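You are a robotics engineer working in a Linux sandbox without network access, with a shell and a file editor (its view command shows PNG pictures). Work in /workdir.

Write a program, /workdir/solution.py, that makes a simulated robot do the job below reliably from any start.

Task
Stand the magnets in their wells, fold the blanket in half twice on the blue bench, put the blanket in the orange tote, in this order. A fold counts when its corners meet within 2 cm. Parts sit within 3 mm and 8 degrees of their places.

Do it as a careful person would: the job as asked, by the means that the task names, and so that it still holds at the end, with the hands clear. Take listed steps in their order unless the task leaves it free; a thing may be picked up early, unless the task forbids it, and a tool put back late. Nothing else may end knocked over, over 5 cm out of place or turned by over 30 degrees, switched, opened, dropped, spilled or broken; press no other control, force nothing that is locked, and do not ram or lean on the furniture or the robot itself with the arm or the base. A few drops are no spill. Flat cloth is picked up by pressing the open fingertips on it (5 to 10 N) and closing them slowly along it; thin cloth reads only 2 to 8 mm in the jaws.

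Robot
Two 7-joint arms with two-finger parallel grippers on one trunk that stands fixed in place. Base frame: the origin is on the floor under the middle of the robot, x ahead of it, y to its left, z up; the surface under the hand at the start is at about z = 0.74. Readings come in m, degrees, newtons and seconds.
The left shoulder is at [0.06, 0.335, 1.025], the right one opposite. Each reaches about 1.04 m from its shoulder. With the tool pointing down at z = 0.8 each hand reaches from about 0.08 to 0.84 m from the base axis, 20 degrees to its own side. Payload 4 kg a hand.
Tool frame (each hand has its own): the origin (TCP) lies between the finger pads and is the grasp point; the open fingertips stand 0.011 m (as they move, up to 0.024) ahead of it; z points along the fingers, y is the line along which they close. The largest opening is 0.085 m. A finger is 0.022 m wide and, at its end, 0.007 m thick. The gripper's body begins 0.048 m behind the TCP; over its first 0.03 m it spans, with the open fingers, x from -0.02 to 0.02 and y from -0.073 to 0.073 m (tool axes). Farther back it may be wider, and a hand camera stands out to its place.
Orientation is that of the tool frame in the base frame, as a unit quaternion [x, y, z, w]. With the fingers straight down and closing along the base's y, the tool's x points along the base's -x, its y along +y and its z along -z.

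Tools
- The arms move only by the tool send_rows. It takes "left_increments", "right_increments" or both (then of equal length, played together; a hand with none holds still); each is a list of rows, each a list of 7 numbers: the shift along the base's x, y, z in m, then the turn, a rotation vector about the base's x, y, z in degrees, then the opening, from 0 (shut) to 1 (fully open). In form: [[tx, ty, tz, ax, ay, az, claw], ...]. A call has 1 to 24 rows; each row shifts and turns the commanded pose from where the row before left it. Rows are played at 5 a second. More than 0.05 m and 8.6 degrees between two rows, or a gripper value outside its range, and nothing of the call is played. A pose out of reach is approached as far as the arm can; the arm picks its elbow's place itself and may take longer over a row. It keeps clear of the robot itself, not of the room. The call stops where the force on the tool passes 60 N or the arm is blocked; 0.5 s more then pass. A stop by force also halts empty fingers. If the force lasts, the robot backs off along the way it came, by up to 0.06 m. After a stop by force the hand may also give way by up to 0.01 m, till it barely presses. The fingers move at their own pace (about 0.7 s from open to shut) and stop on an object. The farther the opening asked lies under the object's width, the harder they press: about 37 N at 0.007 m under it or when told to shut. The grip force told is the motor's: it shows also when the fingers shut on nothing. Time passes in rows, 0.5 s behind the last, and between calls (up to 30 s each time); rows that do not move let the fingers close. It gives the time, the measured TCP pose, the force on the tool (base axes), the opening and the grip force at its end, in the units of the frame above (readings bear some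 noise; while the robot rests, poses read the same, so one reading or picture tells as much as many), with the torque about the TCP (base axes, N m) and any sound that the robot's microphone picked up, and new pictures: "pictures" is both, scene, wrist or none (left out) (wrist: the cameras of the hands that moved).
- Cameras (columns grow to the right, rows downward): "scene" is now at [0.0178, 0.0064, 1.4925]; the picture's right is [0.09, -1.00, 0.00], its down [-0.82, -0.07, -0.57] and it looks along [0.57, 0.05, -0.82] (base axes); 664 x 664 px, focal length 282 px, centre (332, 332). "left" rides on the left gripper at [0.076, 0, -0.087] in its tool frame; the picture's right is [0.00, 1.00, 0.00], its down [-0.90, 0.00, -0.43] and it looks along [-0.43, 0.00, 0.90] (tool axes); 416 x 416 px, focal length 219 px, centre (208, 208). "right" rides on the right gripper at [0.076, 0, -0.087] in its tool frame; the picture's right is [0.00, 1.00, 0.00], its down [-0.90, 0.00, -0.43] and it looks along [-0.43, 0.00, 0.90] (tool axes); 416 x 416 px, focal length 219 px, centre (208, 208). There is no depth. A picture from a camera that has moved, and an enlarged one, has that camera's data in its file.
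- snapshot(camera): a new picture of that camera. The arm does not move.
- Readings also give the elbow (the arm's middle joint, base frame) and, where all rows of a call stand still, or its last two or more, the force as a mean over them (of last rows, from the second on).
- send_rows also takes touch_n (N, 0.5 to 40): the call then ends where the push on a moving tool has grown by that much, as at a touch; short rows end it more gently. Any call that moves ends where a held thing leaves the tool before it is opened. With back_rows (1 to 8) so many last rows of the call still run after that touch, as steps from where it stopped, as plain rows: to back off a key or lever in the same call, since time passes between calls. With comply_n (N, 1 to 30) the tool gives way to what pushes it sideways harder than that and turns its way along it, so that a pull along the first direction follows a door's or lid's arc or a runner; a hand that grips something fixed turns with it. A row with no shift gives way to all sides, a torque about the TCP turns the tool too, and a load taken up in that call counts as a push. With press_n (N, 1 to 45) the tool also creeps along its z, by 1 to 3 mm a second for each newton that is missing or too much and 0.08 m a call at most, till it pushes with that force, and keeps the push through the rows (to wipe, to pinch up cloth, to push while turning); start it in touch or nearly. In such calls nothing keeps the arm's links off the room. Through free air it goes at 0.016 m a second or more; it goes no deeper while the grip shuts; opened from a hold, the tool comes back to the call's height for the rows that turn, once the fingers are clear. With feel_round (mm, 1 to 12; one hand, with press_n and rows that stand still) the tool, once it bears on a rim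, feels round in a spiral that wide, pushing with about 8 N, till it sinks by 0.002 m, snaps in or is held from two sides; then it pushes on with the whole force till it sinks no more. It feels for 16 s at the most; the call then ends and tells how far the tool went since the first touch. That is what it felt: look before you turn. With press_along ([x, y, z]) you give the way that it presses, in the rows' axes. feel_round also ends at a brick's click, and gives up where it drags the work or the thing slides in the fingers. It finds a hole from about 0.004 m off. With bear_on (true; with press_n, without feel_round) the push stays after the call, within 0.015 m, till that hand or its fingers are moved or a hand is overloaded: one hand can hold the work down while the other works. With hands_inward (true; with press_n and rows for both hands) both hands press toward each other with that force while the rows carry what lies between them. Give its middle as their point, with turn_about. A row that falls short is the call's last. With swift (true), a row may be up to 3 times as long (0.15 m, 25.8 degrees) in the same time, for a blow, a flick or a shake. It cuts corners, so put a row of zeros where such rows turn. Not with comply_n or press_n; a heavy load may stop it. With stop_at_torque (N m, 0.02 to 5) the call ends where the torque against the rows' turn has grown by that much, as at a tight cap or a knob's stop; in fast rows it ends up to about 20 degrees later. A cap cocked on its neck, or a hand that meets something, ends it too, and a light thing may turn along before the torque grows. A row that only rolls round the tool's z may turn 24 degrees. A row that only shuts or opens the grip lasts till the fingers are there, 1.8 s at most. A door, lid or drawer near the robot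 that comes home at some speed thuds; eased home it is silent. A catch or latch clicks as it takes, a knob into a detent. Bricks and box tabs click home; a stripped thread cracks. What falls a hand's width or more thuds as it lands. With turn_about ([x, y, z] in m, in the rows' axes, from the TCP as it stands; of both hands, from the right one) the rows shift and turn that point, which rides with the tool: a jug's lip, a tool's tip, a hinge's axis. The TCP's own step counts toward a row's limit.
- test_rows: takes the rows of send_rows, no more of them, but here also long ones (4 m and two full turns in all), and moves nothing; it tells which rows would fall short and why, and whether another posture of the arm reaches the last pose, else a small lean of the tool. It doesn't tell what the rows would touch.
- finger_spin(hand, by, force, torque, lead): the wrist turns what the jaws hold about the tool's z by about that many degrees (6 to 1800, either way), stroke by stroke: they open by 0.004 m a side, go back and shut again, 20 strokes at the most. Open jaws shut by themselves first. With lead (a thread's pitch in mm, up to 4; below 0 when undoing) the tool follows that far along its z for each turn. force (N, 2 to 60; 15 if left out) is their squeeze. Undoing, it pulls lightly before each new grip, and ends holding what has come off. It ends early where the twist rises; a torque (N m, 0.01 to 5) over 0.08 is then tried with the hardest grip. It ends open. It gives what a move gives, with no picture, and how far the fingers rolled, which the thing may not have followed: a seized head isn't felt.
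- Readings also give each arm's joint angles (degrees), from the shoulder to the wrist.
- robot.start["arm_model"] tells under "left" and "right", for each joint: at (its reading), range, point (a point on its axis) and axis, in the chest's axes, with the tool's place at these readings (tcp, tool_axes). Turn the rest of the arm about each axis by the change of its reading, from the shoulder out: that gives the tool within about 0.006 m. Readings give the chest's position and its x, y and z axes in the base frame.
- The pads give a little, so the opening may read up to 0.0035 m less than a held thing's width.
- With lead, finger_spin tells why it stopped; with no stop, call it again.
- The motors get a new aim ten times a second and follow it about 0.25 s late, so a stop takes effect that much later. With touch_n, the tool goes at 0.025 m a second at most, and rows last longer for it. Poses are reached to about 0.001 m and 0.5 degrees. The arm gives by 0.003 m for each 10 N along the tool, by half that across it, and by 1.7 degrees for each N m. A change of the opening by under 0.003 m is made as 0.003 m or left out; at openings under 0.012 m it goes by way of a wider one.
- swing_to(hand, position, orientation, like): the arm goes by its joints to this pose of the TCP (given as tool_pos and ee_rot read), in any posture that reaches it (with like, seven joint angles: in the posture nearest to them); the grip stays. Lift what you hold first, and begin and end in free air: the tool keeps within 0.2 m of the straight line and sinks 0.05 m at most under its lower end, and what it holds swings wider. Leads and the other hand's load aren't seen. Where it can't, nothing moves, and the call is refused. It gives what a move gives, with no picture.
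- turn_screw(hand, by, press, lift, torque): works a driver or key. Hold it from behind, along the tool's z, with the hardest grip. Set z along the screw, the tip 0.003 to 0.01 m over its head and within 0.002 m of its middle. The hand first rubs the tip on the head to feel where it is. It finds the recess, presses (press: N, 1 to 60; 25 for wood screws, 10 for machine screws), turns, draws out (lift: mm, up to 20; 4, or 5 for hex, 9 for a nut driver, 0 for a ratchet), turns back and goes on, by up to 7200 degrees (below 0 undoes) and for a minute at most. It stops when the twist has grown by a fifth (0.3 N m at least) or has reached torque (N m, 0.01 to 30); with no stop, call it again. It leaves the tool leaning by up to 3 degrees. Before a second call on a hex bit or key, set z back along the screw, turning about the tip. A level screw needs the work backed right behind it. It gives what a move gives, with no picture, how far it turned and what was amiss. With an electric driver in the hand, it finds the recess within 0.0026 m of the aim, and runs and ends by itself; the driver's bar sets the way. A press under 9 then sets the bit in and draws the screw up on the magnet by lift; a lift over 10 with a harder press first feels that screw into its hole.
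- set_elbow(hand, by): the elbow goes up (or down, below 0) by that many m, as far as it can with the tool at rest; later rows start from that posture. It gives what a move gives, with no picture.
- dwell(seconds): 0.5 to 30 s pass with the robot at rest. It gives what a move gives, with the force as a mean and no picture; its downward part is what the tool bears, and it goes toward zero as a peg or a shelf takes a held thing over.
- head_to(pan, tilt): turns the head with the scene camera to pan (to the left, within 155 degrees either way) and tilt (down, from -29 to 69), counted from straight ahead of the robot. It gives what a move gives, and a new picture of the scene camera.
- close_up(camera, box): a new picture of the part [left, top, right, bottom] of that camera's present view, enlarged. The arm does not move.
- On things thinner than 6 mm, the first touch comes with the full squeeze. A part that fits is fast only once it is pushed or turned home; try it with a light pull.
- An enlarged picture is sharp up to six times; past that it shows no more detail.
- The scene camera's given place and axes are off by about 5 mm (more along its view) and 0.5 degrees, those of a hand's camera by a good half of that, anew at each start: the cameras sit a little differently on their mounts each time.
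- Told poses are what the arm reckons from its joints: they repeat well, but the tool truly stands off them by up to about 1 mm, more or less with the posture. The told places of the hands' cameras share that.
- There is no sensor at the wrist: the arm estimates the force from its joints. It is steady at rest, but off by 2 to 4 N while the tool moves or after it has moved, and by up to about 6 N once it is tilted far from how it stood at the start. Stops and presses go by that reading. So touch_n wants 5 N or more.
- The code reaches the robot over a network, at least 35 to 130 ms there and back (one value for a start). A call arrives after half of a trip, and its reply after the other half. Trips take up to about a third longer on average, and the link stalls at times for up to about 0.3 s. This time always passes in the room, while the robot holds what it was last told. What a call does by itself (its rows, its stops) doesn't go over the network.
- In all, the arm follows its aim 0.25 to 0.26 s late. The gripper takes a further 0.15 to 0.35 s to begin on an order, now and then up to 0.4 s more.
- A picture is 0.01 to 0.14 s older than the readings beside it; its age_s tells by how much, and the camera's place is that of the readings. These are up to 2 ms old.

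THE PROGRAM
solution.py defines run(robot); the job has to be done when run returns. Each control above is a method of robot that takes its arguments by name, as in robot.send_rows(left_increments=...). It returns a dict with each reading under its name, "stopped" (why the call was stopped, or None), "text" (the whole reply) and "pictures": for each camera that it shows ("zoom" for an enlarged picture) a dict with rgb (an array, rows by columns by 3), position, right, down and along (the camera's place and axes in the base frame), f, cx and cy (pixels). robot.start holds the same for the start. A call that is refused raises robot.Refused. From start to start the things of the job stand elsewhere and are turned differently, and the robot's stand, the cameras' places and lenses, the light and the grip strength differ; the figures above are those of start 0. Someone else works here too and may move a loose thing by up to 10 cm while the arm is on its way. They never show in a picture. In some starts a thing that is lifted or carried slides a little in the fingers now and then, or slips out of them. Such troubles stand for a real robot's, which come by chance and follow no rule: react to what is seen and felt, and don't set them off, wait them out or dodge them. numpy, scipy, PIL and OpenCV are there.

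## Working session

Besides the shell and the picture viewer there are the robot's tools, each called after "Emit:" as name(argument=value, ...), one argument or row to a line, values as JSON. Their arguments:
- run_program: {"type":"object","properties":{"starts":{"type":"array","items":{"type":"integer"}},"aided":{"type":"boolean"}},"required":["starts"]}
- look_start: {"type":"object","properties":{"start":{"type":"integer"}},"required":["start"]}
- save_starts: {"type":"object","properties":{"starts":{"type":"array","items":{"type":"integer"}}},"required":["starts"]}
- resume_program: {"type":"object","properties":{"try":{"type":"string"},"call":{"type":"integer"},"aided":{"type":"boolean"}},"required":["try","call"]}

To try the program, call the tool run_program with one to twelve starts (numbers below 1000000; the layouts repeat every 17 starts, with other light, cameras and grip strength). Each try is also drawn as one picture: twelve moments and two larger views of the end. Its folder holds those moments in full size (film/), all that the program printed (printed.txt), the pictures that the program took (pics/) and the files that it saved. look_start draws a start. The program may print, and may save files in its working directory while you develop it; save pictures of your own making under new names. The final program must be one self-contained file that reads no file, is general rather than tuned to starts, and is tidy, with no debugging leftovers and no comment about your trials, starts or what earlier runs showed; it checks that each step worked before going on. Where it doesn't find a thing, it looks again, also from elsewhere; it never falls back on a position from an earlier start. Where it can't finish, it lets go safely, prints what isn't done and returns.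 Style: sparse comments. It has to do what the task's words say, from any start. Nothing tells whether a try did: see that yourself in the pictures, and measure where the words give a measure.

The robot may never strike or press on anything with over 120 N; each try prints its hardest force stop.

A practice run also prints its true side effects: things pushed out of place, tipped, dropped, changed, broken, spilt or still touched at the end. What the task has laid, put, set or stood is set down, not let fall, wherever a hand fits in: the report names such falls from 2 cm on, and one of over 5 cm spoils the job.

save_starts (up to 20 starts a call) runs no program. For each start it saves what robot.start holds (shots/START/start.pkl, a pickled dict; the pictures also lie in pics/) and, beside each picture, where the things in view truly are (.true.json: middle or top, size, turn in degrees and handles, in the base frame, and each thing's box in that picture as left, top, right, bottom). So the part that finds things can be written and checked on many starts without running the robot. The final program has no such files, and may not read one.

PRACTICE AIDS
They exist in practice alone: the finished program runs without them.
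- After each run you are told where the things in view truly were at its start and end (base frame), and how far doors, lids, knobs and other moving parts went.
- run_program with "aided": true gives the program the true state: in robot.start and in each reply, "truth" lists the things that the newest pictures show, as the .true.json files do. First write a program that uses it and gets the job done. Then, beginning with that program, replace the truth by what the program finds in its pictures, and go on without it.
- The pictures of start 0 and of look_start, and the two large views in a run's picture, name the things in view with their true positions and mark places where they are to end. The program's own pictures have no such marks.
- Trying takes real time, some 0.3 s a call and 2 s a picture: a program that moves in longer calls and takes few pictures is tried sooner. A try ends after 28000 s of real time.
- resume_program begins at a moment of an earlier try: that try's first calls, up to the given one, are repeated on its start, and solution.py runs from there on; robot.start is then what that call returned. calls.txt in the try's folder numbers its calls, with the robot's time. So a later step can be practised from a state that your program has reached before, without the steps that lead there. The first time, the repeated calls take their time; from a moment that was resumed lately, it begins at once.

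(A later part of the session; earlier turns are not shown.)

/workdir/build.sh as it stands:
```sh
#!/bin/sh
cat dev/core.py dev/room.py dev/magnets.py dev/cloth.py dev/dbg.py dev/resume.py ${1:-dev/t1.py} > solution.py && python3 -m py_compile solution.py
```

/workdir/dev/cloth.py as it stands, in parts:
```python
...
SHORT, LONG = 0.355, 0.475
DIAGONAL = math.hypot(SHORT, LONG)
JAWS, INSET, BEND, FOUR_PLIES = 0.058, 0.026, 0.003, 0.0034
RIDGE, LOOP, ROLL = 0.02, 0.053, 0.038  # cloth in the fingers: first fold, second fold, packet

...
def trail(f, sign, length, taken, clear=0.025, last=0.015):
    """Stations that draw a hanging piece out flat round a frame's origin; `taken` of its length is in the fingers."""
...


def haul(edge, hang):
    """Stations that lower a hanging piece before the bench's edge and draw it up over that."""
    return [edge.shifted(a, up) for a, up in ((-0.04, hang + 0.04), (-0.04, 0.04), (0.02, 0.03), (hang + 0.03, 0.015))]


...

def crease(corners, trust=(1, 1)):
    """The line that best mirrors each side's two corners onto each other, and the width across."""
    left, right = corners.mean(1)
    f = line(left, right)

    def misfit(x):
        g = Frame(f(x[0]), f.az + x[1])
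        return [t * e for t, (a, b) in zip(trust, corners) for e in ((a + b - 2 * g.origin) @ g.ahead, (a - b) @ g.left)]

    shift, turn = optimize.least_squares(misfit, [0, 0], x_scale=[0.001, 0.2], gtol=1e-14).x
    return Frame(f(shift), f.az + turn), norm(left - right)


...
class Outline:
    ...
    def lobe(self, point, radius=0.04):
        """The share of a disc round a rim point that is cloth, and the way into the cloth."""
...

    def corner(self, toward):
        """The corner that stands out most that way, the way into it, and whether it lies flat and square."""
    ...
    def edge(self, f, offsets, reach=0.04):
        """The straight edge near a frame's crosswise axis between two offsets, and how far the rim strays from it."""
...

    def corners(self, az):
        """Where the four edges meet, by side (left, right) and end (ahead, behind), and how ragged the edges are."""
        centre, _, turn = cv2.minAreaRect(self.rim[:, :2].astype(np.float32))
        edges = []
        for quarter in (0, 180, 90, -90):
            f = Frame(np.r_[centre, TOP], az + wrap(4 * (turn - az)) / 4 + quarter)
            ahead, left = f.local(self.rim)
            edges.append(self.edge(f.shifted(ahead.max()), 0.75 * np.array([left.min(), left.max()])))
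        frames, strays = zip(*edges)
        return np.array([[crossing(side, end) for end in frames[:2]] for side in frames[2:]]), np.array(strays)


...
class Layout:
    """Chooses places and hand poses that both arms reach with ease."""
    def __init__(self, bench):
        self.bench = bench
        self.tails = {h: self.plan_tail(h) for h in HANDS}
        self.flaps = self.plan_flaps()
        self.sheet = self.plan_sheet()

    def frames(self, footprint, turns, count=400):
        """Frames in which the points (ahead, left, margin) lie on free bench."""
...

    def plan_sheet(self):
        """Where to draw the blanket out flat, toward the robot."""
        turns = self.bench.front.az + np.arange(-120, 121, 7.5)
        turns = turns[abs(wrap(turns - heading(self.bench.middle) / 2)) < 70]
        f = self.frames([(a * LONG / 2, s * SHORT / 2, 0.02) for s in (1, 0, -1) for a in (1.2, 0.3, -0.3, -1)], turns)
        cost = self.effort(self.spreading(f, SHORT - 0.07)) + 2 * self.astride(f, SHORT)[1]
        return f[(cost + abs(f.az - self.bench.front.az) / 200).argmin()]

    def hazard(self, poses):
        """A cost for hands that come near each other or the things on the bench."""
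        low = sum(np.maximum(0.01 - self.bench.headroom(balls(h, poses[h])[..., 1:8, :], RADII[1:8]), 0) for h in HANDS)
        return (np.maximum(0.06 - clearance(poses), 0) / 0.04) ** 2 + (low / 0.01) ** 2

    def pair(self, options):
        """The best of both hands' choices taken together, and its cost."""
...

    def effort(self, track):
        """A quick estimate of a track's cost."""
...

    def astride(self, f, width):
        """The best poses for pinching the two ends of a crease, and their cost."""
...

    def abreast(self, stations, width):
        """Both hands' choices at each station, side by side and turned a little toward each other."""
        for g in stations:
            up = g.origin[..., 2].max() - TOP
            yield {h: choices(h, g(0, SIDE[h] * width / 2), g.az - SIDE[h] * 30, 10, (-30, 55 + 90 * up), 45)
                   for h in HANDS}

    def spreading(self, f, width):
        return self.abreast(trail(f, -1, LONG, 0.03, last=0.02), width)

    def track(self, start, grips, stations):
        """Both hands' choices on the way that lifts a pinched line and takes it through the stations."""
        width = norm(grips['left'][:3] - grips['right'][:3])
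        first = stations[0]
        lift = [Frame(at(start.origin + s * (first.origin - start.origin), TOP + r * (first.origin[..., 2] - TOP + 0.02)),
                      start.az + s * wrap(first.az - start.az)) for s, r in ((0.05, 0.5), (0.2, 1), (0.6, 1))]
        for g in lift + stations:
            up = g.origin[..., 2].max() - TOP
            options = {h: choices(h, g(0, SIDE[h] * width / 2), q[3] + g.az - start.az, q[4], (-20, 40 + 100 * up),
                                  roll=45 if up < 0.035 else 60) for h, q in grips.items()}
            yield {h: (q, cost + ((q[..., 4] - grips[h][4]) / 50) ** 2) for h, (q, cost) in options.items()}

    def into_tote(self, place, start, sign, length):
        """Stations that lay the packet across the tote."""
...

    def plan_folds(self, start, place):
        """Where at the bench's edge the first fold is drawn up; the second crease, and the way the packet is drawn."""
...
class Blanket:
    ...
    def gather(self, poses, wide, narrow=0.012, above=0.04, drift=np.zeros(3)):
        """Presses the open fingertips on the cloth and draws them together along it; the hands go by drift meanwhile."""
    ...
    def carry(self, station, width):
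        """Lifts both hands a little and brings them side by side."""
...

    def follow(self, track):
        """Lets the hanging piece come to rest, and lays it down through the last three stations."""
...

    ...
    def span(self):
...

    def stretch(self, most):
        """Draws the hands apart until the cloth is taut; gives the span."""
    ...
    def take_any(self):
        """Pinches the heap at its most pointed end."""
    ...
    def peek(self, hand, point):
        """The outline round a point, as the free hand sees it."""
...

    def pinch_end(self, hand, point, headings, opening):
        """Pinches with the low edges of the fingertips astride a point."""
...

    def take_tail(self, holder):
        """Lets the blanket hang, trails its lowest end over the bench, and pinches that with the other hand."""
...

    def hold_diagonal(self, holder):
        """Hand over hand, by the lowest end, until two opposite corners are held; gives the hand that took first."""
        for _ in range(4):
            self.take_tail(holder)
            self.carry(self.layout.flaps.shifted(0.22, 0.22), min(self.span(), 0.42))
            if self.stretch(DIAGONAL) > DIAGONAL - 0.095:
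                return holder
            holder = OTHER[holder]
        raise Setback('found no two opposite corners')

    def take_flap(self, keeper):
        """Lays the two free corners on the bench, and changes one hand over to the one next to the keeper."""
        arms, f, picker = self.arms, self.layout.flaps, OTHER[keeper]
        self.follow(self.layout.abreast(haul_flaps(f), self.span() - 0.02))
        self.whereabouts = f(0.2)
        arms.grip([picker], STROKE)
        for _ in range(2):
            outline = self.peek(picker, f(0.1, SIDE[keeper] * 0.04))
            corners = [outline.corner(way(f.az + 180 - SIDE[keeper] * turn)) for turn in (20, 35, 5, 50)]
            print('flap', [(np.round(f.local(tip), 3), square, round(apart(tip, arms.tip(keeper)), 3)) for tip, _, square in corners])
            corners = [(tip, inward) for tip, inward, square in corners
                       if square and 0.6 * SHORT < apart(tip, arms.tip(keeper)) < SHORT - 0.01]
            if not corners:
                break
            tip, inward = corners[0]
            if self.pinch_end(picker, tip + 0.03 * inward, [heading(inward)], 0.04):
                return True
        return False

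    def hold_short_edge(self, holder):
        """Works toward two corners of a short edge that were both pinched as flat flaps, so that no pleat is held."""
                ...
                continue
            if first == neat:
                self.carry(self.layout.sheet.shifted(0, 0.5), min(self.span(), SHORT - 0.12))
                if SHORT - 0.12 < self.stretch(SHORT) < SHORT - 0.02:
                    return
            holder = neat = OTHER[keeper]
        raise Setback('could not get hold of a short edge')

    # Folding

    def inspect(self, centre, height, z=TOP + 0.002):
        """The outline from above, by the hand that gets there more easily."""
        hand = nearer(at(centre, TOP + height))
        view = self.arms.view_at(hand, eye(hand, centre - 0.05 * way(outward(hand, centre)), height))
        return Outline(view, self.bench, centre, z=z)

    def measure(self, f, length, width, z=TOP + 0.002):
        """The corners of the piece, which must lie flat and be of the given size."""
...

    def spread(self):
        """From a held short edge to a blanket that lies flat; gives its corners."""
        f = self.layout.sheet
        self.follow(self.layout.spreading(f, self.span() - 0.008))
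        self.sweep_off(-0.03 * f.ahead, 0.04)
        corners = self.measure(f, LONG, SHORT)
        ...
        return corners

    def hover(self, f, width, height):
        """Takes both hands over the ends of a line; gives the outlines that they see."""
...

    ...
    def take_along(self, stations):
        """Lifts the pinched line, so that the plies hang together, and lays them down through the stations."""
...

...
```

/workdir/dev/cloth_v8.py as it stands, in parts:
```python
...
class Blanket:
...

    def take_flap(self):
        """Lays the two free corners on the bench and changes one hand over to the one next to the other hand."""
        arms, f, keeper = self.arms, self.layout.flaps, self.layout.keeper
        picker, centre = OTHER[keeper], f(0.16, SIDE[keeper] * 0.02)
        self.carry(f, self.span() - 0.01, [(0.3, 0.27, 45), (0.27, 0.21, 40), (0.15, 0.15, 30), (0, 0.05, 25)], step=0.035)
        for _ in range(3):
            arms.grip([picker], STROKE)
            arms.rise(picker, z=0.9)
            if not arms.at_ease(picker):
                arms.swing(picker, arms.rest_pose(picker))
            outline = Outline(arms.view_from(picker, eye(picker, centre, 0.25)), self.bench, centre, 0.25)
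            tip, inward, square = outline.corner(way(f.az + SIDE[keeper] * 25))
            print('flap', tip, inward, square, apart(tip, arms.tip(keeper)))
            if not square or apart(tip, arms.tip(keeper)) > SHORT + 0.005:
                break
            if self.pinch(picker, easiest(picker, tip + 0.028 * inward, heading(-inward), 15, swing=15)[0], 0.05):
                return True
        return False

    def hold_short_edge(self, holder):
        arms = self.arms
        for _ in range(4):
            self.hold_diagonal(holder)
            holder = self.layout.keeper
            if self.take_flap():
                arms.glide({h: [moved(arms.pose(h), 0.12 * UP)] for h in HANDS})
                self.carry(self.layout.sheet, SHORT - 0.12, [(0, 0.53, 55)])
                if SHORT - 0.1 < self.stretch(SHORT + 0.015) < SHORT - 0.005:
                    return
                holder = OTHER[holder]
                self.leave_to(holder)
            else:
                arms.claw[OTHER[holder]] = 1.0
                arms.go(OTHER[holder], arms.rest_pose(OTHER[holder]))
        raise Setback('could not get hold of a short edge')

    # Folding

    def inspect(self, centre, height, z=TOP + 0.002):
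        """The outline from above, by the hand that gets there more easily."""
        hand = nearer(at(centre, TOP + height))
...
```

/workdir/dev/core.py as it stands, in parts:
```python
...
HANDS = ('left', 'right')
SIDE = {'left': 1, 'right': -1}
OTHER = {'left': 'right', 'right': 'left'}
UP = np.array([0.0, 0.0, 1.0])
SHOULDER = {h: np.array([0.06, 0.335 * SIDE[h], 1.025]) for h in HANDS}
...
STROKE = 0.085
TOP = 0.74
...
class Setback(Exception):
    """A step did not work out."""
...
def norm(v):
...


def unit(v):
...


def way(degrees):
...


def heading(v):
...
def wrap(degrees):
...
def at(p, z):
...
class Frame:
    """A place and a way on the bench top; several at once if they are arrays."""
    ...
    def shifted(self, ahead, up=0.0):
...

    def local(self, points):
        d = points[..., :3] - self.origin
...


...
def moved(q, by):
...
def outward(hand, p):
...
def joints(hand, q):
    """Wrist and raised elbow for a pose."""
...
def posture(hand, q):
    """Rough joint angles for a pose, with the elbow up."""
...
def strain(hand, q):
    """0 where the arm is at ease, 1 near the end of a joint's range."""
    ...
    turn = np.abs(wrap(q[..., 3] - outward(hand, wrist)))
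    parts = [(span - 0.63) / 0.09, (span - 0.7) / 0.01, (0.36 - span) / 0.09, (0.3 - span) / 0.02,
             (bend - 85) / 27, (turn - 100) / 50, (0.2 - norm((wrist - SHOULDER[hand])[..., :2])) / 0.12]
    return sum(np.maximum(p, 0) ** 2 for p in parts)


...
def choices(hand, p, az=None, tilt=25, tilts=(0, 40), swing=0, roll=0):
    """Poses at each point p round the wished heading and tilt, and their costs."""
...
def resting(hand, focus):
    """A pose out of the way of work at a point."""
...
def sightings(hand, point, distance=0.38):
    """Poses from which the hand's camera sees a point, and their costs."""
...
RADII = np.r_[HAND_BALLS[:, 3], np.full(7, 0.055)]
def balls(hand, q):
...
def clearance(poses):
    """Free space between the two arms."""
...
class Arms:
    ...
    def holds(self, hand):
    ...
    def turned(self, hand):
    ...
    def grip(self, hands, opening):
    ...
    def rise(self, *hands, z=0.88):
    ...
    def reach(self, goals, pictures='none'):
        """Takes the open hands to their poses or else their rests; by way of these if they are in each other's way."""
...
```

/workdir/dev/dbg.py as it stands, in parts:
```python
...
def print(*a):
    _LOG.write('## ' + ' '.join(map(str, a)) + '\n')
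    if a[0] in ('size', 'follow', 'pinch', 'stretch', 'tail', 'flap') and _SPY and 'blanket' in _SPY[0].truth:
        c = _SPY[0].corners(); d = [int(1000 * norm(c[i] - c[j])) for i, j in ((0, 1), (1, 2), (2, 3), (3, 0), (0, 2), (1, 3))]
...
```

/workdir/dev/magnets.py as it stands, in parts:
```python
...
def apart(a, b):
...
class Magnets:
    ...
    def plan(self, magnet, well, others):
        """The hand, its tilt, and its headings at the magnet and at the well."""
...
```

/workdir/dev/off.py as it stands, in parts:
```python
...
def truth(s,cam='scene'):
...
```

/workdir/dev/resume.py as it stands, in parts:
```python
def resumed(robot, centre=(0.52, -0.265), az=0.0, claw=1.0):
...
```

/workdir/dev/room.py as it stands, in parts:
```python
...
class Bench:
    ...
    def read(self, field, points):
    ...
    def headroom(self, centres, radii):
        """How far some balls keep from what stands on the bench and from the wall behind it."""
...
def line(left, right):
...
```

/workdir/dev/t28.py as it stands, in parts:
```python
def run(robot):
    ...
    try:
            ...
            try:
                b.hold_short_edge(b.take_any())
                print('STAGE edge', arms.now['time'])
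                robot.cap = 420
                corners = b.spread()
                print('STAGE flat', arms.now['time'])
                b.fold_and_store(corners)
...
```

```bash
cd /workdir && cat > dev/odd.py <<'E'
import re,glob,sys
for d in sorted(glob.glob('runs/%s_start*'%sys.argv[1])):
    prev={}; n=0
    for l in open(d+'/log.txt'):
        if l.startswith('     >') and 'the force on the tool changed by as much' not in l and n<6: print(d[14:],last[:50],l.strip()[:170]); n+=1
        if not l.startswith('['): continue
        last=l
        for m in re.finditer(r'\| (\w) \[([^\]]+)\].*?q\[([^\]]+)\]',l):
            q=list(map(int,m[3].split())); odd=abs(q[2])>75 or abs(q[4])>80 or q[5]<0 or abs(q[6])>160
            if odd and not prev.get(m[1],(0,))[0]: print(d[14:],l[:60].split(' real')[0],m[1],m[2],prev.get(m[1],(0,0,0))[1:],'->',q)
            prev[m[1]]=(odd,m[2],q)
E
python3 dev/odd.py 061 | cut -c1-230
```

```text
0 [80] send_rows lift<pinch<pinch_end t=245.6 real=8 > stopped in row 3 (left hand): the held thing left the tool; the commanded pose is now the measured one
1 [63] send_rows follow<take_flap<hold_short_edge t=187.3 l 0.5993 0.3798 0.8299 ('0.2409 0.382  1.0701', [-71, -23, -32, 111, -12, 88, 72]) -> [-164, -45, -134, 91, -47, 57, 77]
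2 [97] send_rows stretch<hold_diagonal<hold_short_ed > stopped in row 8 (left hand): the held thing left the tool; the commanded pose is now the measured one
3 [13] send_rows gather<pinch<take_any t=31.0 real=6 > stopped in row 2 (left hand): the held thing left the tool; the commanded pose is now the measured one
4 [72] send_rows follow<take_flap<hold_short_edge t=210.5 r  0.4622 -0.6053  0.8308 (' 0.2053 -0.3533  1.0698', [-83, -29, -36, 112, -14, 97, 36]) -> [-175, -57, -100, 104, -69, 72, 80]
4 [75] send_rows gather<pinch<pinch_end t=218.2 r  0.5763 -0.3033  0.7473 (' 0.4811 -0.2669  0.9689', [-109, -44, -71, 119, -65, 70, 67]) -> [-134, -76, -96, 98, -78, 73, 11]
4 [80] send_rows carry<hold_short_edge<_run_code t=2 > right hand out of reach, approached as far as the arm can: row 14 (row 14: joint 1 at its end (1 is at the shoulder); short by 0.012 m and 2.0 degrees)
5 [85] send_rows take_tail<hold_diagonal<hold_short_edge t=250 l  0.4599 -0.0419  1.3602 ('0.6544 0.3551 0.8303', [-27, 50, -41, 80, 32, 53, 12]) -> [-69, -9, -92, 64, -24, 67, 16]
9 [45] send_rows take_tail<hold_diagonal<hold_short_edge t=122 r 0.3526 0.0734 1.3603 (' 0.4764 -0.4061  0.9593', [-37, 16, -26, 102, 1, 56, 42]) -> [-42, -8, -76, 62, -21, 76, 14]
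9 [93] send_rows take_tail<hold_diagonal<hold_short_edge t=265 r 0.3529 0.0737 1.3604 (' 0.4768 -0.3451  0.9603', [-54, 25, -66, 104, 23, 58, 12]) -> [-96, 1, -146, 62, -3, 74, 4]
```

```bash
cd /workdir && cp dev/cloth.py dev/cloth_v9.py && python3 - <<'E'
p='dev/core.py'; s=open(p).read()
s=s.replace("""    parts = [(span - 0.63) / 0.09, (span - 0.7) / 0.01, (0.36 - span) / 0.09, (0.3 - span) / 0.02,
             (bend - 85) / 27, (turn - 100) / 50, (0.2 - norm((wrist - SHOULDER[hand])[..., :2])) / 0.12]""",
"""    lead = ((elbow - SHOULDER[hand]) * way(outward(hand, wrist))).sum(-1)
    parts = [(span - 0.63) / 0.09, (span - 0.7) / 0.01, (0.36 - span) / 0.09, (0.3 - span) / 0.02,
             (bend - 85) / 40, (bend - 108) / 5, (turn - 100) / 50, (0.06 - lead) / 0.08]""")
s=s.replace("""    def local(self, points):""","""    def turned(self, by):
        return Frame(self.origin, self.az + by)

    def local(self, points):""")
open(p,'w').write(s)

p='dev/cloth.py'; s=open(p).read()
def cut(a,b,new):
    global s
    i=s.index(a); j=s.index(b,i); s=s[:i]+new+s[j:]
s=s.replace("RIDGE, LOOP, ROLL = 0.02, 0.053, 0.038  # cloth in the fingers: first fold, second fold, packet",
"HEM, LET_GO = 0.03, 0.035\nRIDGE, LOOP, ROLL = 0.02, 0.053, 0.038  # cloth in the fingers: first fold, second fold, packet")
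cut("def haul(edge","def crease(",'''def haul(edge, hang, last=0.015):
    """Stations that lower a hanging piece before the bench's edge and draw it up over that."""
    return [edge.shifted(a, up) for a, up in ((-0.04, hang + 0.04), (-0.04, 0.04), (0.02, 0.03), (hang + 0.03, last))]


def haul_flaps(edge):
    """The same for the two free corners that hang from the diagonal."""
    return [edge.shifted(a, up) for a, up in ((0.15, 0.33), (-0.06, 0.32), (-0.06, 0.11), (0.05, 0.1), (0.29, 0.09))]


''')
s=s.replace('''    def corners(self, az):''','''    def side(self, az, length):
        """The left and right end of the straight stretch of rim from which the cloth lies that way."""
        ends = cv2.approxPolyDP(self.rim[:, :2].astype(np.float32), 0.01, True)[:, 0]
        ends = np.c_[ends, np.full(len(ends), TOP)]
        pairs = [(a, b) if line(a, b).local(self.centre)[0] > 0 else (b, a) for a, b in zip(ends, np.roll(ends, 1, 0))]
        a, b = max(pairs, key=lambda pair: norm(pair[0] - pair[1]) * (line(*pair).ahead @ way(az)))
        print('side', norm(a - b), wrap(line(a, b).az - az), [self.lobe(p)[0] for p in (a, b)])
        if not length - 0.06 < norm(a - b) < length + 0.025:
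            raise Setback('no edge of the blanket lies straight')
        return [self.edge(Frame(p, line(a, b).az), (0.01 * s, 0.08 * s), 0.015)[0].origin for p, s in ((a, -1), (b, 1))]

    def corners(self, az):''')
s=s.replace('''        self.sheet = self.plan_sheet()
''','''        self.picker, self.rough = self.plan_rough()
''')
cut("    def plan_sheet(self):","    def hazard(",'''    def sheets(self, length, width):
        """Frames that face away from the robot, with room for the flat blanket."""
        turns = self.bench.front.az + np.arange(-120, 121, 7.5)
        turns = turns[abs(wrap(turns - heading(self.bench.middle) / 2)) < 70]
        return self.frames([(a * length / 2, s * width / 2, 0.02) for s in (1, 0, -1) for a in (1.1, 0.3, -0.3, -1)], turns, 250)

    def plan_rough(self):
        """The hand that takes a flap, and where to lay the blanket so that the short edge on its side is within reach."""
        f = self.sheets(SHORT, LONG)
        laying = self.effort(self.laying(f, LONG - 0.06))
        plans = []
        for h in HANDS:
            side = Frame(f(0, SIDE[h] * (LONG / 2 - HEM)), f.az)
            cost = laying + 2 * np.minimum(*(self.astride(side.turned(turn), SHORT)[1] for turn in (90, -90)))
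            plans.append((cost.min(), h, f[cost.argmin()]))
        print('rough', [(round(float(c), 1), h, float(f.az)) for c, h, f in plans])
        return min(plans, key=lambda plan: plan[0])[1:]

    def plan_spread(self, hem, width):
        """The grips for a line along a short edge; the stations that draw the blanket out; its frame, facing that edge."""
        front, f = self.bench.edge(SHORT / 2 + 0.02), self.sheets(LONG, SHORT)
        hauled = front.shifted(0.03 + LONG / 2)
        ways = [(sign, f, trail(f, sign, LONG, HEM + RIDGE, last=LET_GO), 2) for sign in (1, -1)]
        plans = []
        for sign, f, stations, bias in (*ways, (1, hauled, haul(front, LONG - HEM - RIDGE, LET_GO), 0)):
            start = hem.turned(90 + 90 * sign)
            grips, pinching = self.astride(start, width)
            cost = bias + 2 * (pinching + self.astride(f, SHORT)[1]) + self.effort(self.track(start, grips, stations))
            best = cost.argmin()
            plans.append((cost[best], grips, [g[best] for g in stations], f[best], sign))
        print('spreading', [(round(float(c), 1), float(f.az), s) for c, _, _, f, s in plans])
        return min(plans, key=lambda plan: plan[0])[1:]

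''')
s=s.replace("g.az - SIDE[h] * 30, 10, (-30, 55 + 90 * up), 45)","g.az - SIDE[h] * 30, 100 * up - 15, (-40, 55 + 90 * up), 45)")
cut("    def spreading(self","    def track(",'''    def laying(self, f, width):
        return self.abreast(trail(f, -1, SHORT, 0.035, last=LET_GO), width)

''')
cut("    def take_flap(self","    # Folding",'''    def take_flap(self):
        """Lays the two free corners on the bench and changes one hand over to one; tells whether a long edge is held."""
        arms, f, picker = self.arms, self.layout.flaps, self.layout.picker
        self.follow(self.layout.abreast(haul_flaps(f), self.span() - 0.02))
        self.whereabouts = f(0.2)
        arms.grip([picker], STROKE)
        for attempt in range(3):
            outline = self.peek(picker, f(0.1, SIDE[picker] * 0.04))
            corners = [outline.corner(way(f.az + 180 - SIDE[picker] * turn)) for turn in (30, 15, 45, 0, -25)]
            kept = arms.tip(OTHER[picker])
            print('flap', [(np.round(f.local(tip), 3), square, round(apart(tip, kept), 3)) for tip, _, square in corners])
            corners = [(tip, inward) for tip, inward, square in corners if square and f.local(tip)[0] < 0.2]
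            if not corners:
                break
            tip, inward = max(corners, key=lambda corner: apart(corner[0], kept))
            if self.pinch_end(picker, tip + (0.031 + 0.003 * attempt) * inward, [heading(inward)], 0.043 + 0.004 * attempt):
                return apart(tip, kept) > SHORT - 0.03
        return False

    def hold_long_edge(self, holder):
        picker = self.layout.picker
        for _ in range(5):
            self.hold_diagonal(holder)
            if self.take_flap():
                self.carry(self.layout.rough.shifted(0, 0.38), min(self.span(), LONG - 0.11))
                if SHORT - 0.02 < self.stretch(LONG) < LONG - 0.01:
                    return
            holder = picker if self.arms.holds(picker) else OTHER[picker]
        raise Setback('could not get hold of a long edge')

    def let_go(self):
        self.arms.grip(HANDS, JAWS)
        self.arms.rise(*HANDS, z=TOP + 0.1)

    def lay_roughly(self):
        """Lays the blanket down from its long edge; gives the ends of the short edge that hung from the flap."""
        f, side, width = self.layout.rough, SIDE[self.layout.picker], self.span() - 0.012
        self.follow(self.layout.laying(Frame(f(0, side * (LONG - 0.05 - width) / 2), f.az), width))
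        self.let_go()
        self.whereabouts = f.origin
        return self.inspect(f(0, side * 0.12), 0.28).side(f.az - side * 90, SHORT)

    def spread(self, ends):
        """Takes the blanket by a short edge and draws it out flat; gives its corners, those of the trailing end first."""
        length = norm(ends[0] - ends[1])
        grips, stations, f, sign = self.layout.plan_spread(line(*ends).shifted(HEM), length - max(SHORT - 0.01 - length, 0))
        self.arms.reach({h: moved(q, 0.07 * UP) for h, q in grips.items()})
        self.gather(grips, 0.044)
        self.arms.grip(HANDS, 0)
        self.take_along(stations)
        self.let_go()
        corners = self.measure(f, LONG, SHORT)[:, ::-sign]
        corners[:, 1] = corners[:, 0] + LONG * unit(corners[:, 1] - corners[:, 0])
        return corners

    def unfold(self):
        self.hold_long_edge(self.take_any())
        print('STAGE edge', self.arms.now['time'])
        return self.spread(self.lay_roughly())

''')
i=s.index('    def spread(self):'); j=s.index('    def hover('); s=s[:i]+s[j:]
cut("    def hold_diagonal(","    def take_flap(",'''    def hold_diagonal(self, holder):
        """Hand over hand, by the lowest end, until two opposite corners are held."""
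        for _ in range(6):
            self.take_tail(holder)
            self.carry(self.layout.flaps.shifted(0.22, 0.22), min(self.span(), 0.42))
            if self.stretch(DIAGONAL) > DIAGONAL - 0.105:
                return
            holder = OTHER[holder]
        raise Setback('found no two opposite corners')

''')
open(p,'w').write(s)
p='dev/t28.py'; s=open(p).read()
s=s.replace("""                b.hold_short_edge(b.take_any())
                print('STAGE edge', arms.now['time'])
                robot.cap = 420
                corners = b.spread()
""","""                corners = b.unfold()
                robot.cap = 380
""")
open(p,'w').write(s)
p='dev/dbg.py'; s=open(p).read()
s=s.replace("'tail', 'flap')","'tail', 'flap', 'side')")
open(p,'w').write(s)
E
cat > dev/chk_plan2.py <<'E'
exec(open('/workdir/dev/off.py').read()); exec(open('/workdir/dev/resume.py').read())
np.set_printoptions(precision=2,suppress=True,linewidth=200,legacy='1.25')
class R: start={}
def show(name,tr):
    print('  ',name,'clr %.2f'%min(clearance(p) for p in tr),'head %.2f'%min(bench.headroom(balls(h,p[h])[1:8],RADII[1:8]) for h in HANDS for p in tr))
    for h in HANDS: print('      ',h[0],' '.join('%.2f/%d(%d,%d,%d)'%(norm(joints(h,p[h])[0]-SHOULDER[h]),posture(h,p[h])[1],wrap(p[h][3]-outward(h,joints(h,p[h])[0])),p[h][4],p[h][5])+'!'*int(strain(h,p[h])>1) for p in tr))
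what=sys.argv[1]
for s in map(int,sys.argv[2:] or [2,3,4,15,1,7,9]):
    T={t['name']:t for t in truth(s)}['tote']
    _,bench=resumed(R,T['centre'][:2],wrap(T['yaw']+90.0)); t=time.time(); tote=bench.tote
    uv=lambda f: (np.array(tote.local(f.origin)), float(wrap(f.az-tote.az)))
    print('=====',s); L=Layout(bench)
    print('flaps',uv(L.flaps),'rough',uv(L.rough),L.picker,'%.1fs'%(time.time()-t))
    go=lambda tr:[L.pair(o)[0] for o in tr]
    def beside(h,q,c,o): return {h:q.reshape(-1,6)[(c+L.hazard({h:q,OTHER[h]:o})).argmin()],OTHER[h]:o}
    for h in HANDS*('t' in what):
        f,tr=L.tails[h]; k=OTHER[h]
        show('tail %s %s'%(h,uv(f)),[{h:q,k:resting(k,bench.middle)} for q in tr]+[beside(k,*sightings(k,f(0.08)),tr[-1])]+[beside(k,*choices(k,np.tile(f(a),(2,1)),f.az+np.array([0,180]),10,(-20,40),30),tr[-1]) for a in (0,0.17)])
    f=L.flaps; tr=go(L.abreast(haul_flaps(f),0.53)); p=L.picker; k=OTHER[p]
    if 'f' in what: show('flaps',tr+[beside(p,*sightings(p,f(0.1,SIDE[p]*0.04)),tr[-1][k]), beside(p,*choices(p,f(0.1,SIDE[p]*0.1),f.az,10,(-20,40),30),tr[-1][k])])
    if 'r' in what: show('rough',go(L.laying(L.rough,0.42)))
    hem=Frame(L.rough(0,SIDE[p]*(LONG/2-HEM)),L.rough.az-SIDE[p]*90); t=time.time()
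    gr,st,sheet,sign=L.plan_spread(hem,SHORT)
    if 's' in what: show('spread %s %d %.1fs'%(uv(sheet),sign,time.time()-t),[gr]+go(L.track(line(*(at(gr[h][:3],TOP) for h in HANDS)),gr,st)))
    if '1' in what:
        gr=L.astride(sheet,SHORT)[0]; place=tote.shifted(0.0275); st,f,sign=L.plan_folds(sheet,place)
        show('fold1 %s'%(uv(f),),[gr]+go(L.track(sheet,gr,st)))
        gr=L.astride(f,LONG/2)[0]
        show('fold2',[gr]+go(L.track(f,gr,trail(f,sign,SHORT/2,LOOP))))
        f=f.shifted(sign*0.08); gr=L.astride(f,LONG/2)[0]
        show('tote',[gr]+go(L.track(f,gr,L.into_tote(place,f,sign,SHORT/2))))
E
python3 dev/chk_plan2.py frs
```

```text
===== 2
rough [(413.9, 'left', 67.5), (1.1, 'right', 0.0)]
flaps (array([-0.21,  0.35]), 0.0) rough (array([-0. ,  0.4]), 0.0) right 1.0s
   flaps clr 0.20 head 0.04
       l 0.60/24(-64,20,0) 0.50/7(-99,20,0) 0.41/22(-62,-5,0) 0.49/33(-55,-5,0) 0.64/53(-36,10,0) 0.64/53(-36,10,0) 0.64/53(-36,10,0)
       r 0.61/26(-6,20,0) 0.52/9(-25,15,0) 0.51/34(-19,-5,0) 0.58/43(-10,-5,0) 0.63/52(1,20,0) 0.59/34(0,25,0) 0.64/61(-55,15,0)
   rough clr 0.26 head 0.08
       l 0.65/40(-20,50,0) 0.62/37(-41,30,0) 0.52/41(-50,-10,0) 0.51/43(-51,-10,0)
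       r 0.65/49(0,65,0) 0.64/43(-6,40,0) 0.63/54(-17,0,0) 0.63/55(-17,0,0)
spreading [(8.6, -7.5, 1), (136.4, -7.5, -1), (5.7, 0.0, 1)]
   spread (array([0.06, 0.35]), 0.0) 1 0.7s clr 0.06 head 0.02
       l 0.63/60(19,20,0) 0.64/41(15,20,15) 0.63/18(35,40,15) 0.62/8(59,20,15) 0.60/1(81,10,0) 0.40/36(91,20,-15) 0.37/35(91,20,0) 0.65/64(91,20,30)
       r 0.55/52(-57,20,0) 0.59/32(-53,20,0) 0.62/12(-37,30,-15) 0.61/9(0,30,0) 0.64/17(45,30,0) 0.48/41(41,20,0) 0.52/46(46,20,0) 0.67/73(63,30,45)
===== 3
rough [(67.0, 'left', 7.5), (1.0, 'right', 0.0)]
flaps (array([-0.21,  0.37]), 0.0) rough (array([-0.  ,  0.43]), 0.0) right 0.8s
   flaps clr 0.24 head 0.04
       l 0.57/18(-55,20,0) 0.52/7(-34,-10,0) 0.37/18(-50,-5,0) 0.47/30(-45,-5,0) 0.63/51(-45,10,0) 0.63/51(-45,10,0) 0.63/51(-45,10,0)
       r 0.58/20(1,20,0) 0.52/8(-14,5,0) 0.46/28(-12,-5,0) 0.53/38(-4,-5,0) 0.62/51(7,15,0) 0.54/26(0,25,0) 0.59/55(-48,10,0)
   rough clr 0.24 head 0.08
       l 0.63/37(-14,50,0) 0.62/35(-33,25,0) 0.50/39(-43,-10,0) 0.49/41(-43,-10,0)
       r 0.65/45(6,60,0) 0.63/40(0,35,0) 0.61/51(-12,-5,0) 0.63/56(-11,-10,0)
spreading [(7.1, -7.5, 1), (67.2, -7.5, -1), (4.5, 0.0, 1)]
   spread (array([0.06, 0.32]), 0.0) 1 0.7s clr 0.06 head 0.04
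       l 0.65/64(25,20,0) 0.64/42(31,30,0) 0.65/23(44,40,15) 0.64/12(75,20,15) 0.60/2(105,10,0) 0.35/31(114,20,0) 0.40/36(111,20,0) 0.65/62(97,10,30)
       r 0.49/47(-53,20,0) 0.50/21(-54,30,0) 0.63/10(-24,20,-15) 0.62/6(10,20,0) 0.62/10(54,20,0) 0.39/34(54,20,0) 0.44/39(58,20,0) 0.69/70(70,20,30)
===== 4
rough [(8.7, 'left', 52.5), (77.9, 'right', -45.0)]
flaps (array([-0.21,  0.37]), 0.0) rough (array([0.08, 0.36]), 97.5) left 1.1s
   flaps clr 0.28 head 0.01
       l 0.62/38(-14,50,0) 0.64/31(-51,20,0) 0.63/49(-43,0,0) 0.63/52(-30,20,0) 0.69/72(-11,55,0) 0.62/38(0,25,0) 0.64/62(2,20,0)
       r 0.53/7(14,-5,0) 0.46/6(-2,-35,0) 0.35/26(-2,-35,0) 0.36/20(7,-15,0) 0.52/38(18,-5,0) 0.52/38(18,-5,0) 0.52/38(18,-5,0)
   rough clr 0.15 head 0.04
       l 0.62/32(42,40,0) 0.64/40(34,30,0) 0.68/67(120,-40,0) 0.68/70(121,-40,0)
       r 0.69/59(56,75,0) 0.66/57(67,65,0) 0.65/61(109,-35,0) 0.64/63(110,-35,0)
spreading [(63.7, 45.0, 1), (15.5, 45.0, -1), (1230.1, -45.0, 1)]
   spread (array([-0.01,  0.4 ]), 90.0) -1 0.8s clr 0.08 head 0.04
       l 0.71/75(-90,20,0)! 0.67/46(-87,20,-15) 0.68/30(-81,30,-30) 0.67/28(-56,40,-15) 0.66/28(-16,40,-15) 0.66/33(-7,30,0) 0.63/56(17,20,15) 0.63/58(18,20,15)
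       r 0.35/36(59,-10,0) 0.47/12(62,-10,0) 0.62/8(67,-10,15) 0.66/24(93,-20,30) 0.67/41(135,-20,60) 0.68/38(137,-20,30) 0.52/43(146,-20,-15) 0.51/46(146,-20,-15)
===== 15
rough [(2.5, 'left', 7.5), (0.7, 'right', 0.0)]
flaps (array([-0.21,  0.38]), 0.0) rough (array([-0. ,  0.4]), 0.0) right 0.8s
   flaps clr 0.27 head 0.04
       l 0.55/14(-44,20,0) 0.51/7(-30,-15,0) 0.37/19(-32,-10,0) 0.45/28(-34,-5,0) 0.64/52(-51,5,0) 0.64/52(-51,5,0) 0.64/52(-51,5,0)
       r 0.55/15(12,20,0) 0.52/8(-2,-5,0) 0.40/22(-2,-5,0) 0.49/33(4,-5,0) 0.62/50(15,10,0) 0.48/19(0,25,0) 0.53/48(-41,10,0)
   rough clr 0.24 head 0.08
       l 0.64/37(-1,45,0) 0.64/37(-36,20,0) 0.49/37(-27,-10,0) 0.47/40(-27,-10,0)
       r 0.63/40(17,55,0) 0.64/38(10,25,0) 0.56/46(-1,-10,0) 0.56/47(-1,-10,0)
spreading [(8.9, -7.5, 1), (35.9, 0.0, -1), (6.5, 0.0, 1)]
   spread (array([0.06, 0.45]), 0.0) 1 0.7s clr 0.06 head 0.03
       l 0.68/70(37,30,0) 0.66/46(36,30,15) 0.64/23(49,40,30) 0.63/13(87,30,15) 0.59/3(109,20,0) 0.35/36(118,30,0) 0.39/36(106,20,0) 0.66/65(99,20,30)
       r 0.39/40(-42,20,0) 0.46/13(-37,20,0) 0.62/6(-24,20,0) 0.61/6(28,20,-15) 0.64/13(50,20,0) 0.41/35(50,20,0) 0.45/40(55,20,0) 0.69/72(73,30,30)
===== 1
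rough [(2.7, 'left', 7.5), (0.1, 'right', 0.0)]
flaps (array([-0.21,  0.38]), 0.0) rough (array([-0. ,  0.4]), 0.0) right 0.9s
   flaps clr 0.25 head 0.04
       l 0.52/7(-58,10,0) 0.48/7(-15,-30,0) 0.35/21(-16,-25,0) 0.36/19(-35,-5,0) 0.58/44(-33,-5,0) 0.58/44(-33,-5,0) 0.58/44(-33,-5,0)
       r 0.53/9(5,10,0) 0.50/5(-10,-15,0) 0.36/17(-11,-10,0) 0.41/24(-1,-5,0) 0.61/49(10,-5,0) 0.42/10(0,25,0) 0.46/43(-50,10,0)
   rough clr 0.24 head 0.08
       l 0.62/29(-21,35,0) 0.60/29(-34,10,0) 0.39/29(-27,-10,0) 0.38/32(-27,-10,0)
       r 0.62/32(13,40,0) 0.61/32(6,15,0) 0.48/37(-7,-10,0) 0.47/39(-8,-10,0)
spreading [(5.4, -15.0, 1), (11.3, 0.0, -1), (6.8, 0.0, 1)]
   spread (array([0.1 , 0.45]), -15.0) 1 0.7s clr 0.06 head 0.02
       l 0.64/62(39,20,0) 0.62/38(36,20,15) 0.66/23(50,30,15) 0.64/14(71,20,0) 0.56/4(93,30,-15) 0.57/13(85,20,0) 0.68/64(87,20,15) 0.61/59(86,20,30)
       r 0.36/36(-46,10,0) 0.45/9(-44,10,0) 0.62/6(-37,10,0) 0.63/9(-13,10,0) 0.62/11(14,20,0) 0.64/25(29,10,0) 0.63/57(53,20,15) 0.64/59(53,20,15)
===== 7
rough [(0.1, 'left', 0.0), (0.2, 'right', -7.5)]
flaps (array([-0.21,  0.35]), 0.0) rough (array([-0.  ,  0.43]), 0.0) left 0.7s
   flaps clr 0.25 head 0.04
       l 0.53/9(-5,10,0) 0.50/5(10,-15,0) 0.36/17(11,-10,0) 0.41/24(1,-5,0) 0.61/49(-10,-5,0) 0.42/10(0,25,0) 0.46/43(50,10,0)
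       r 0.52/7(58,10,0) 0.48/7(15,-30,0) 0.35/21(16,-25,0) 0.36/19(35,-5,0) 0.58/44(33,-5,0) 0.58/44(33,-5,0) 0.58/44(33,-5,0)
   rough clr 0.24 head 0.08
       l 0.64/32(-23,35,0) 0.61/31(-15,10,0) 0.43/32(-3,-10,0) 0.42/35(-2,-10,0)
       r 0.63/32(30,35,0) 0.60/29(23,10,0) 0.41/30(12,-10,0) 0.39/33(12,-10,0)
spreading [(9.4, 15.0, 1), (11.7, 0.0, -1), (11.6, 0.0, 1)]
   spread (array([0.1, 0.4]), 15.0) 1 0.6s clr 0.04 head 0.03
       l 0.30/33(33,10,0) 0.44/7(26,0,0) 0.61/4(19,0,0) 0.62/5(1,0,0) 0.60/5(-21,10,0) 0.59/14(-39,10,0) 0.63/54(-58,10,-15) 0.63/57(-58,10,-15)
       r 0.67/69(-49,30,0) 0.64/43(-48,30,-15) 0.65/23(-55,30,-30) 0.62/11(-82,20,-15) 0.56/2(-113,30,0) 0.60/18(-100,20,0) 0.64/60(-97,20,-30) 0.64/63(-97,20,-30)
===== 9
rough [(0.1, 'left', 0.0), (0.6, 'right', -7.5)]
flaps (array([-0.21,  0.35]), 0.0) rough (array([-0.  ,  0.43]), 0.0) left 0.7s
   flaps clr 0.22 head 0.04
       l 0.52/7(4,10,0) 0.51/6(10,-15,0) 0.36/18(24,-10,0) 0.40/23(12,-5,0) 0.59/45(-4,-5,0) 0.43/11(0,25,0) 0.47/43(58,10,0)
       r 0.52/6(45,0,0) 0.46/6(16,-35,0) 0.36/27(16,-35,0) 0.36/20(39,-15,0) 0.54/39(38,-5,0) 0.54/39(38,-5,0) 0.54/39(38,-5,0)
   rough clr 0.23 head 0.08
       l 0.63/29(-15,30,0) 0.58/26(-8,10,0) 0.42/31(6,-10,0) 0.40/34(6,-10,0)
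       r 0.63/28(14,25,0) 0.56/22(28,10,0) 0.37/28(16,-15,0) 0.36/31(16,-15,0)
spreading [(7.1, 15.0, 1), (11.5, 0.0, -1), (11.9, 0.0, 1)]
   spread (array([0.1 , 0.37]), 15.0) 1 0.6s clr 0.07 head 0.01
       l 0.33/34(39,0,0) 0.43/6(38,0,0) 0.61/4(32,0,0) 0.62/6(1,0,15) 0.63/12(-8,10,0) 0.60/16(-27,10,0) 0.65/57(-45,0,-15) 0.65/59(-46,0,-15)
       r 0.68/66(-42,10,0) 0.61/37(-43,20,-15) 0.63/16(-47,20,-30) 0.63/11(-80,20,0) 0.57/-3(-56,-10,0)! 0.56/8(-83,10,0) 0.64/56(-86,10,-15) 0.64/59(-86,10,-15)
```

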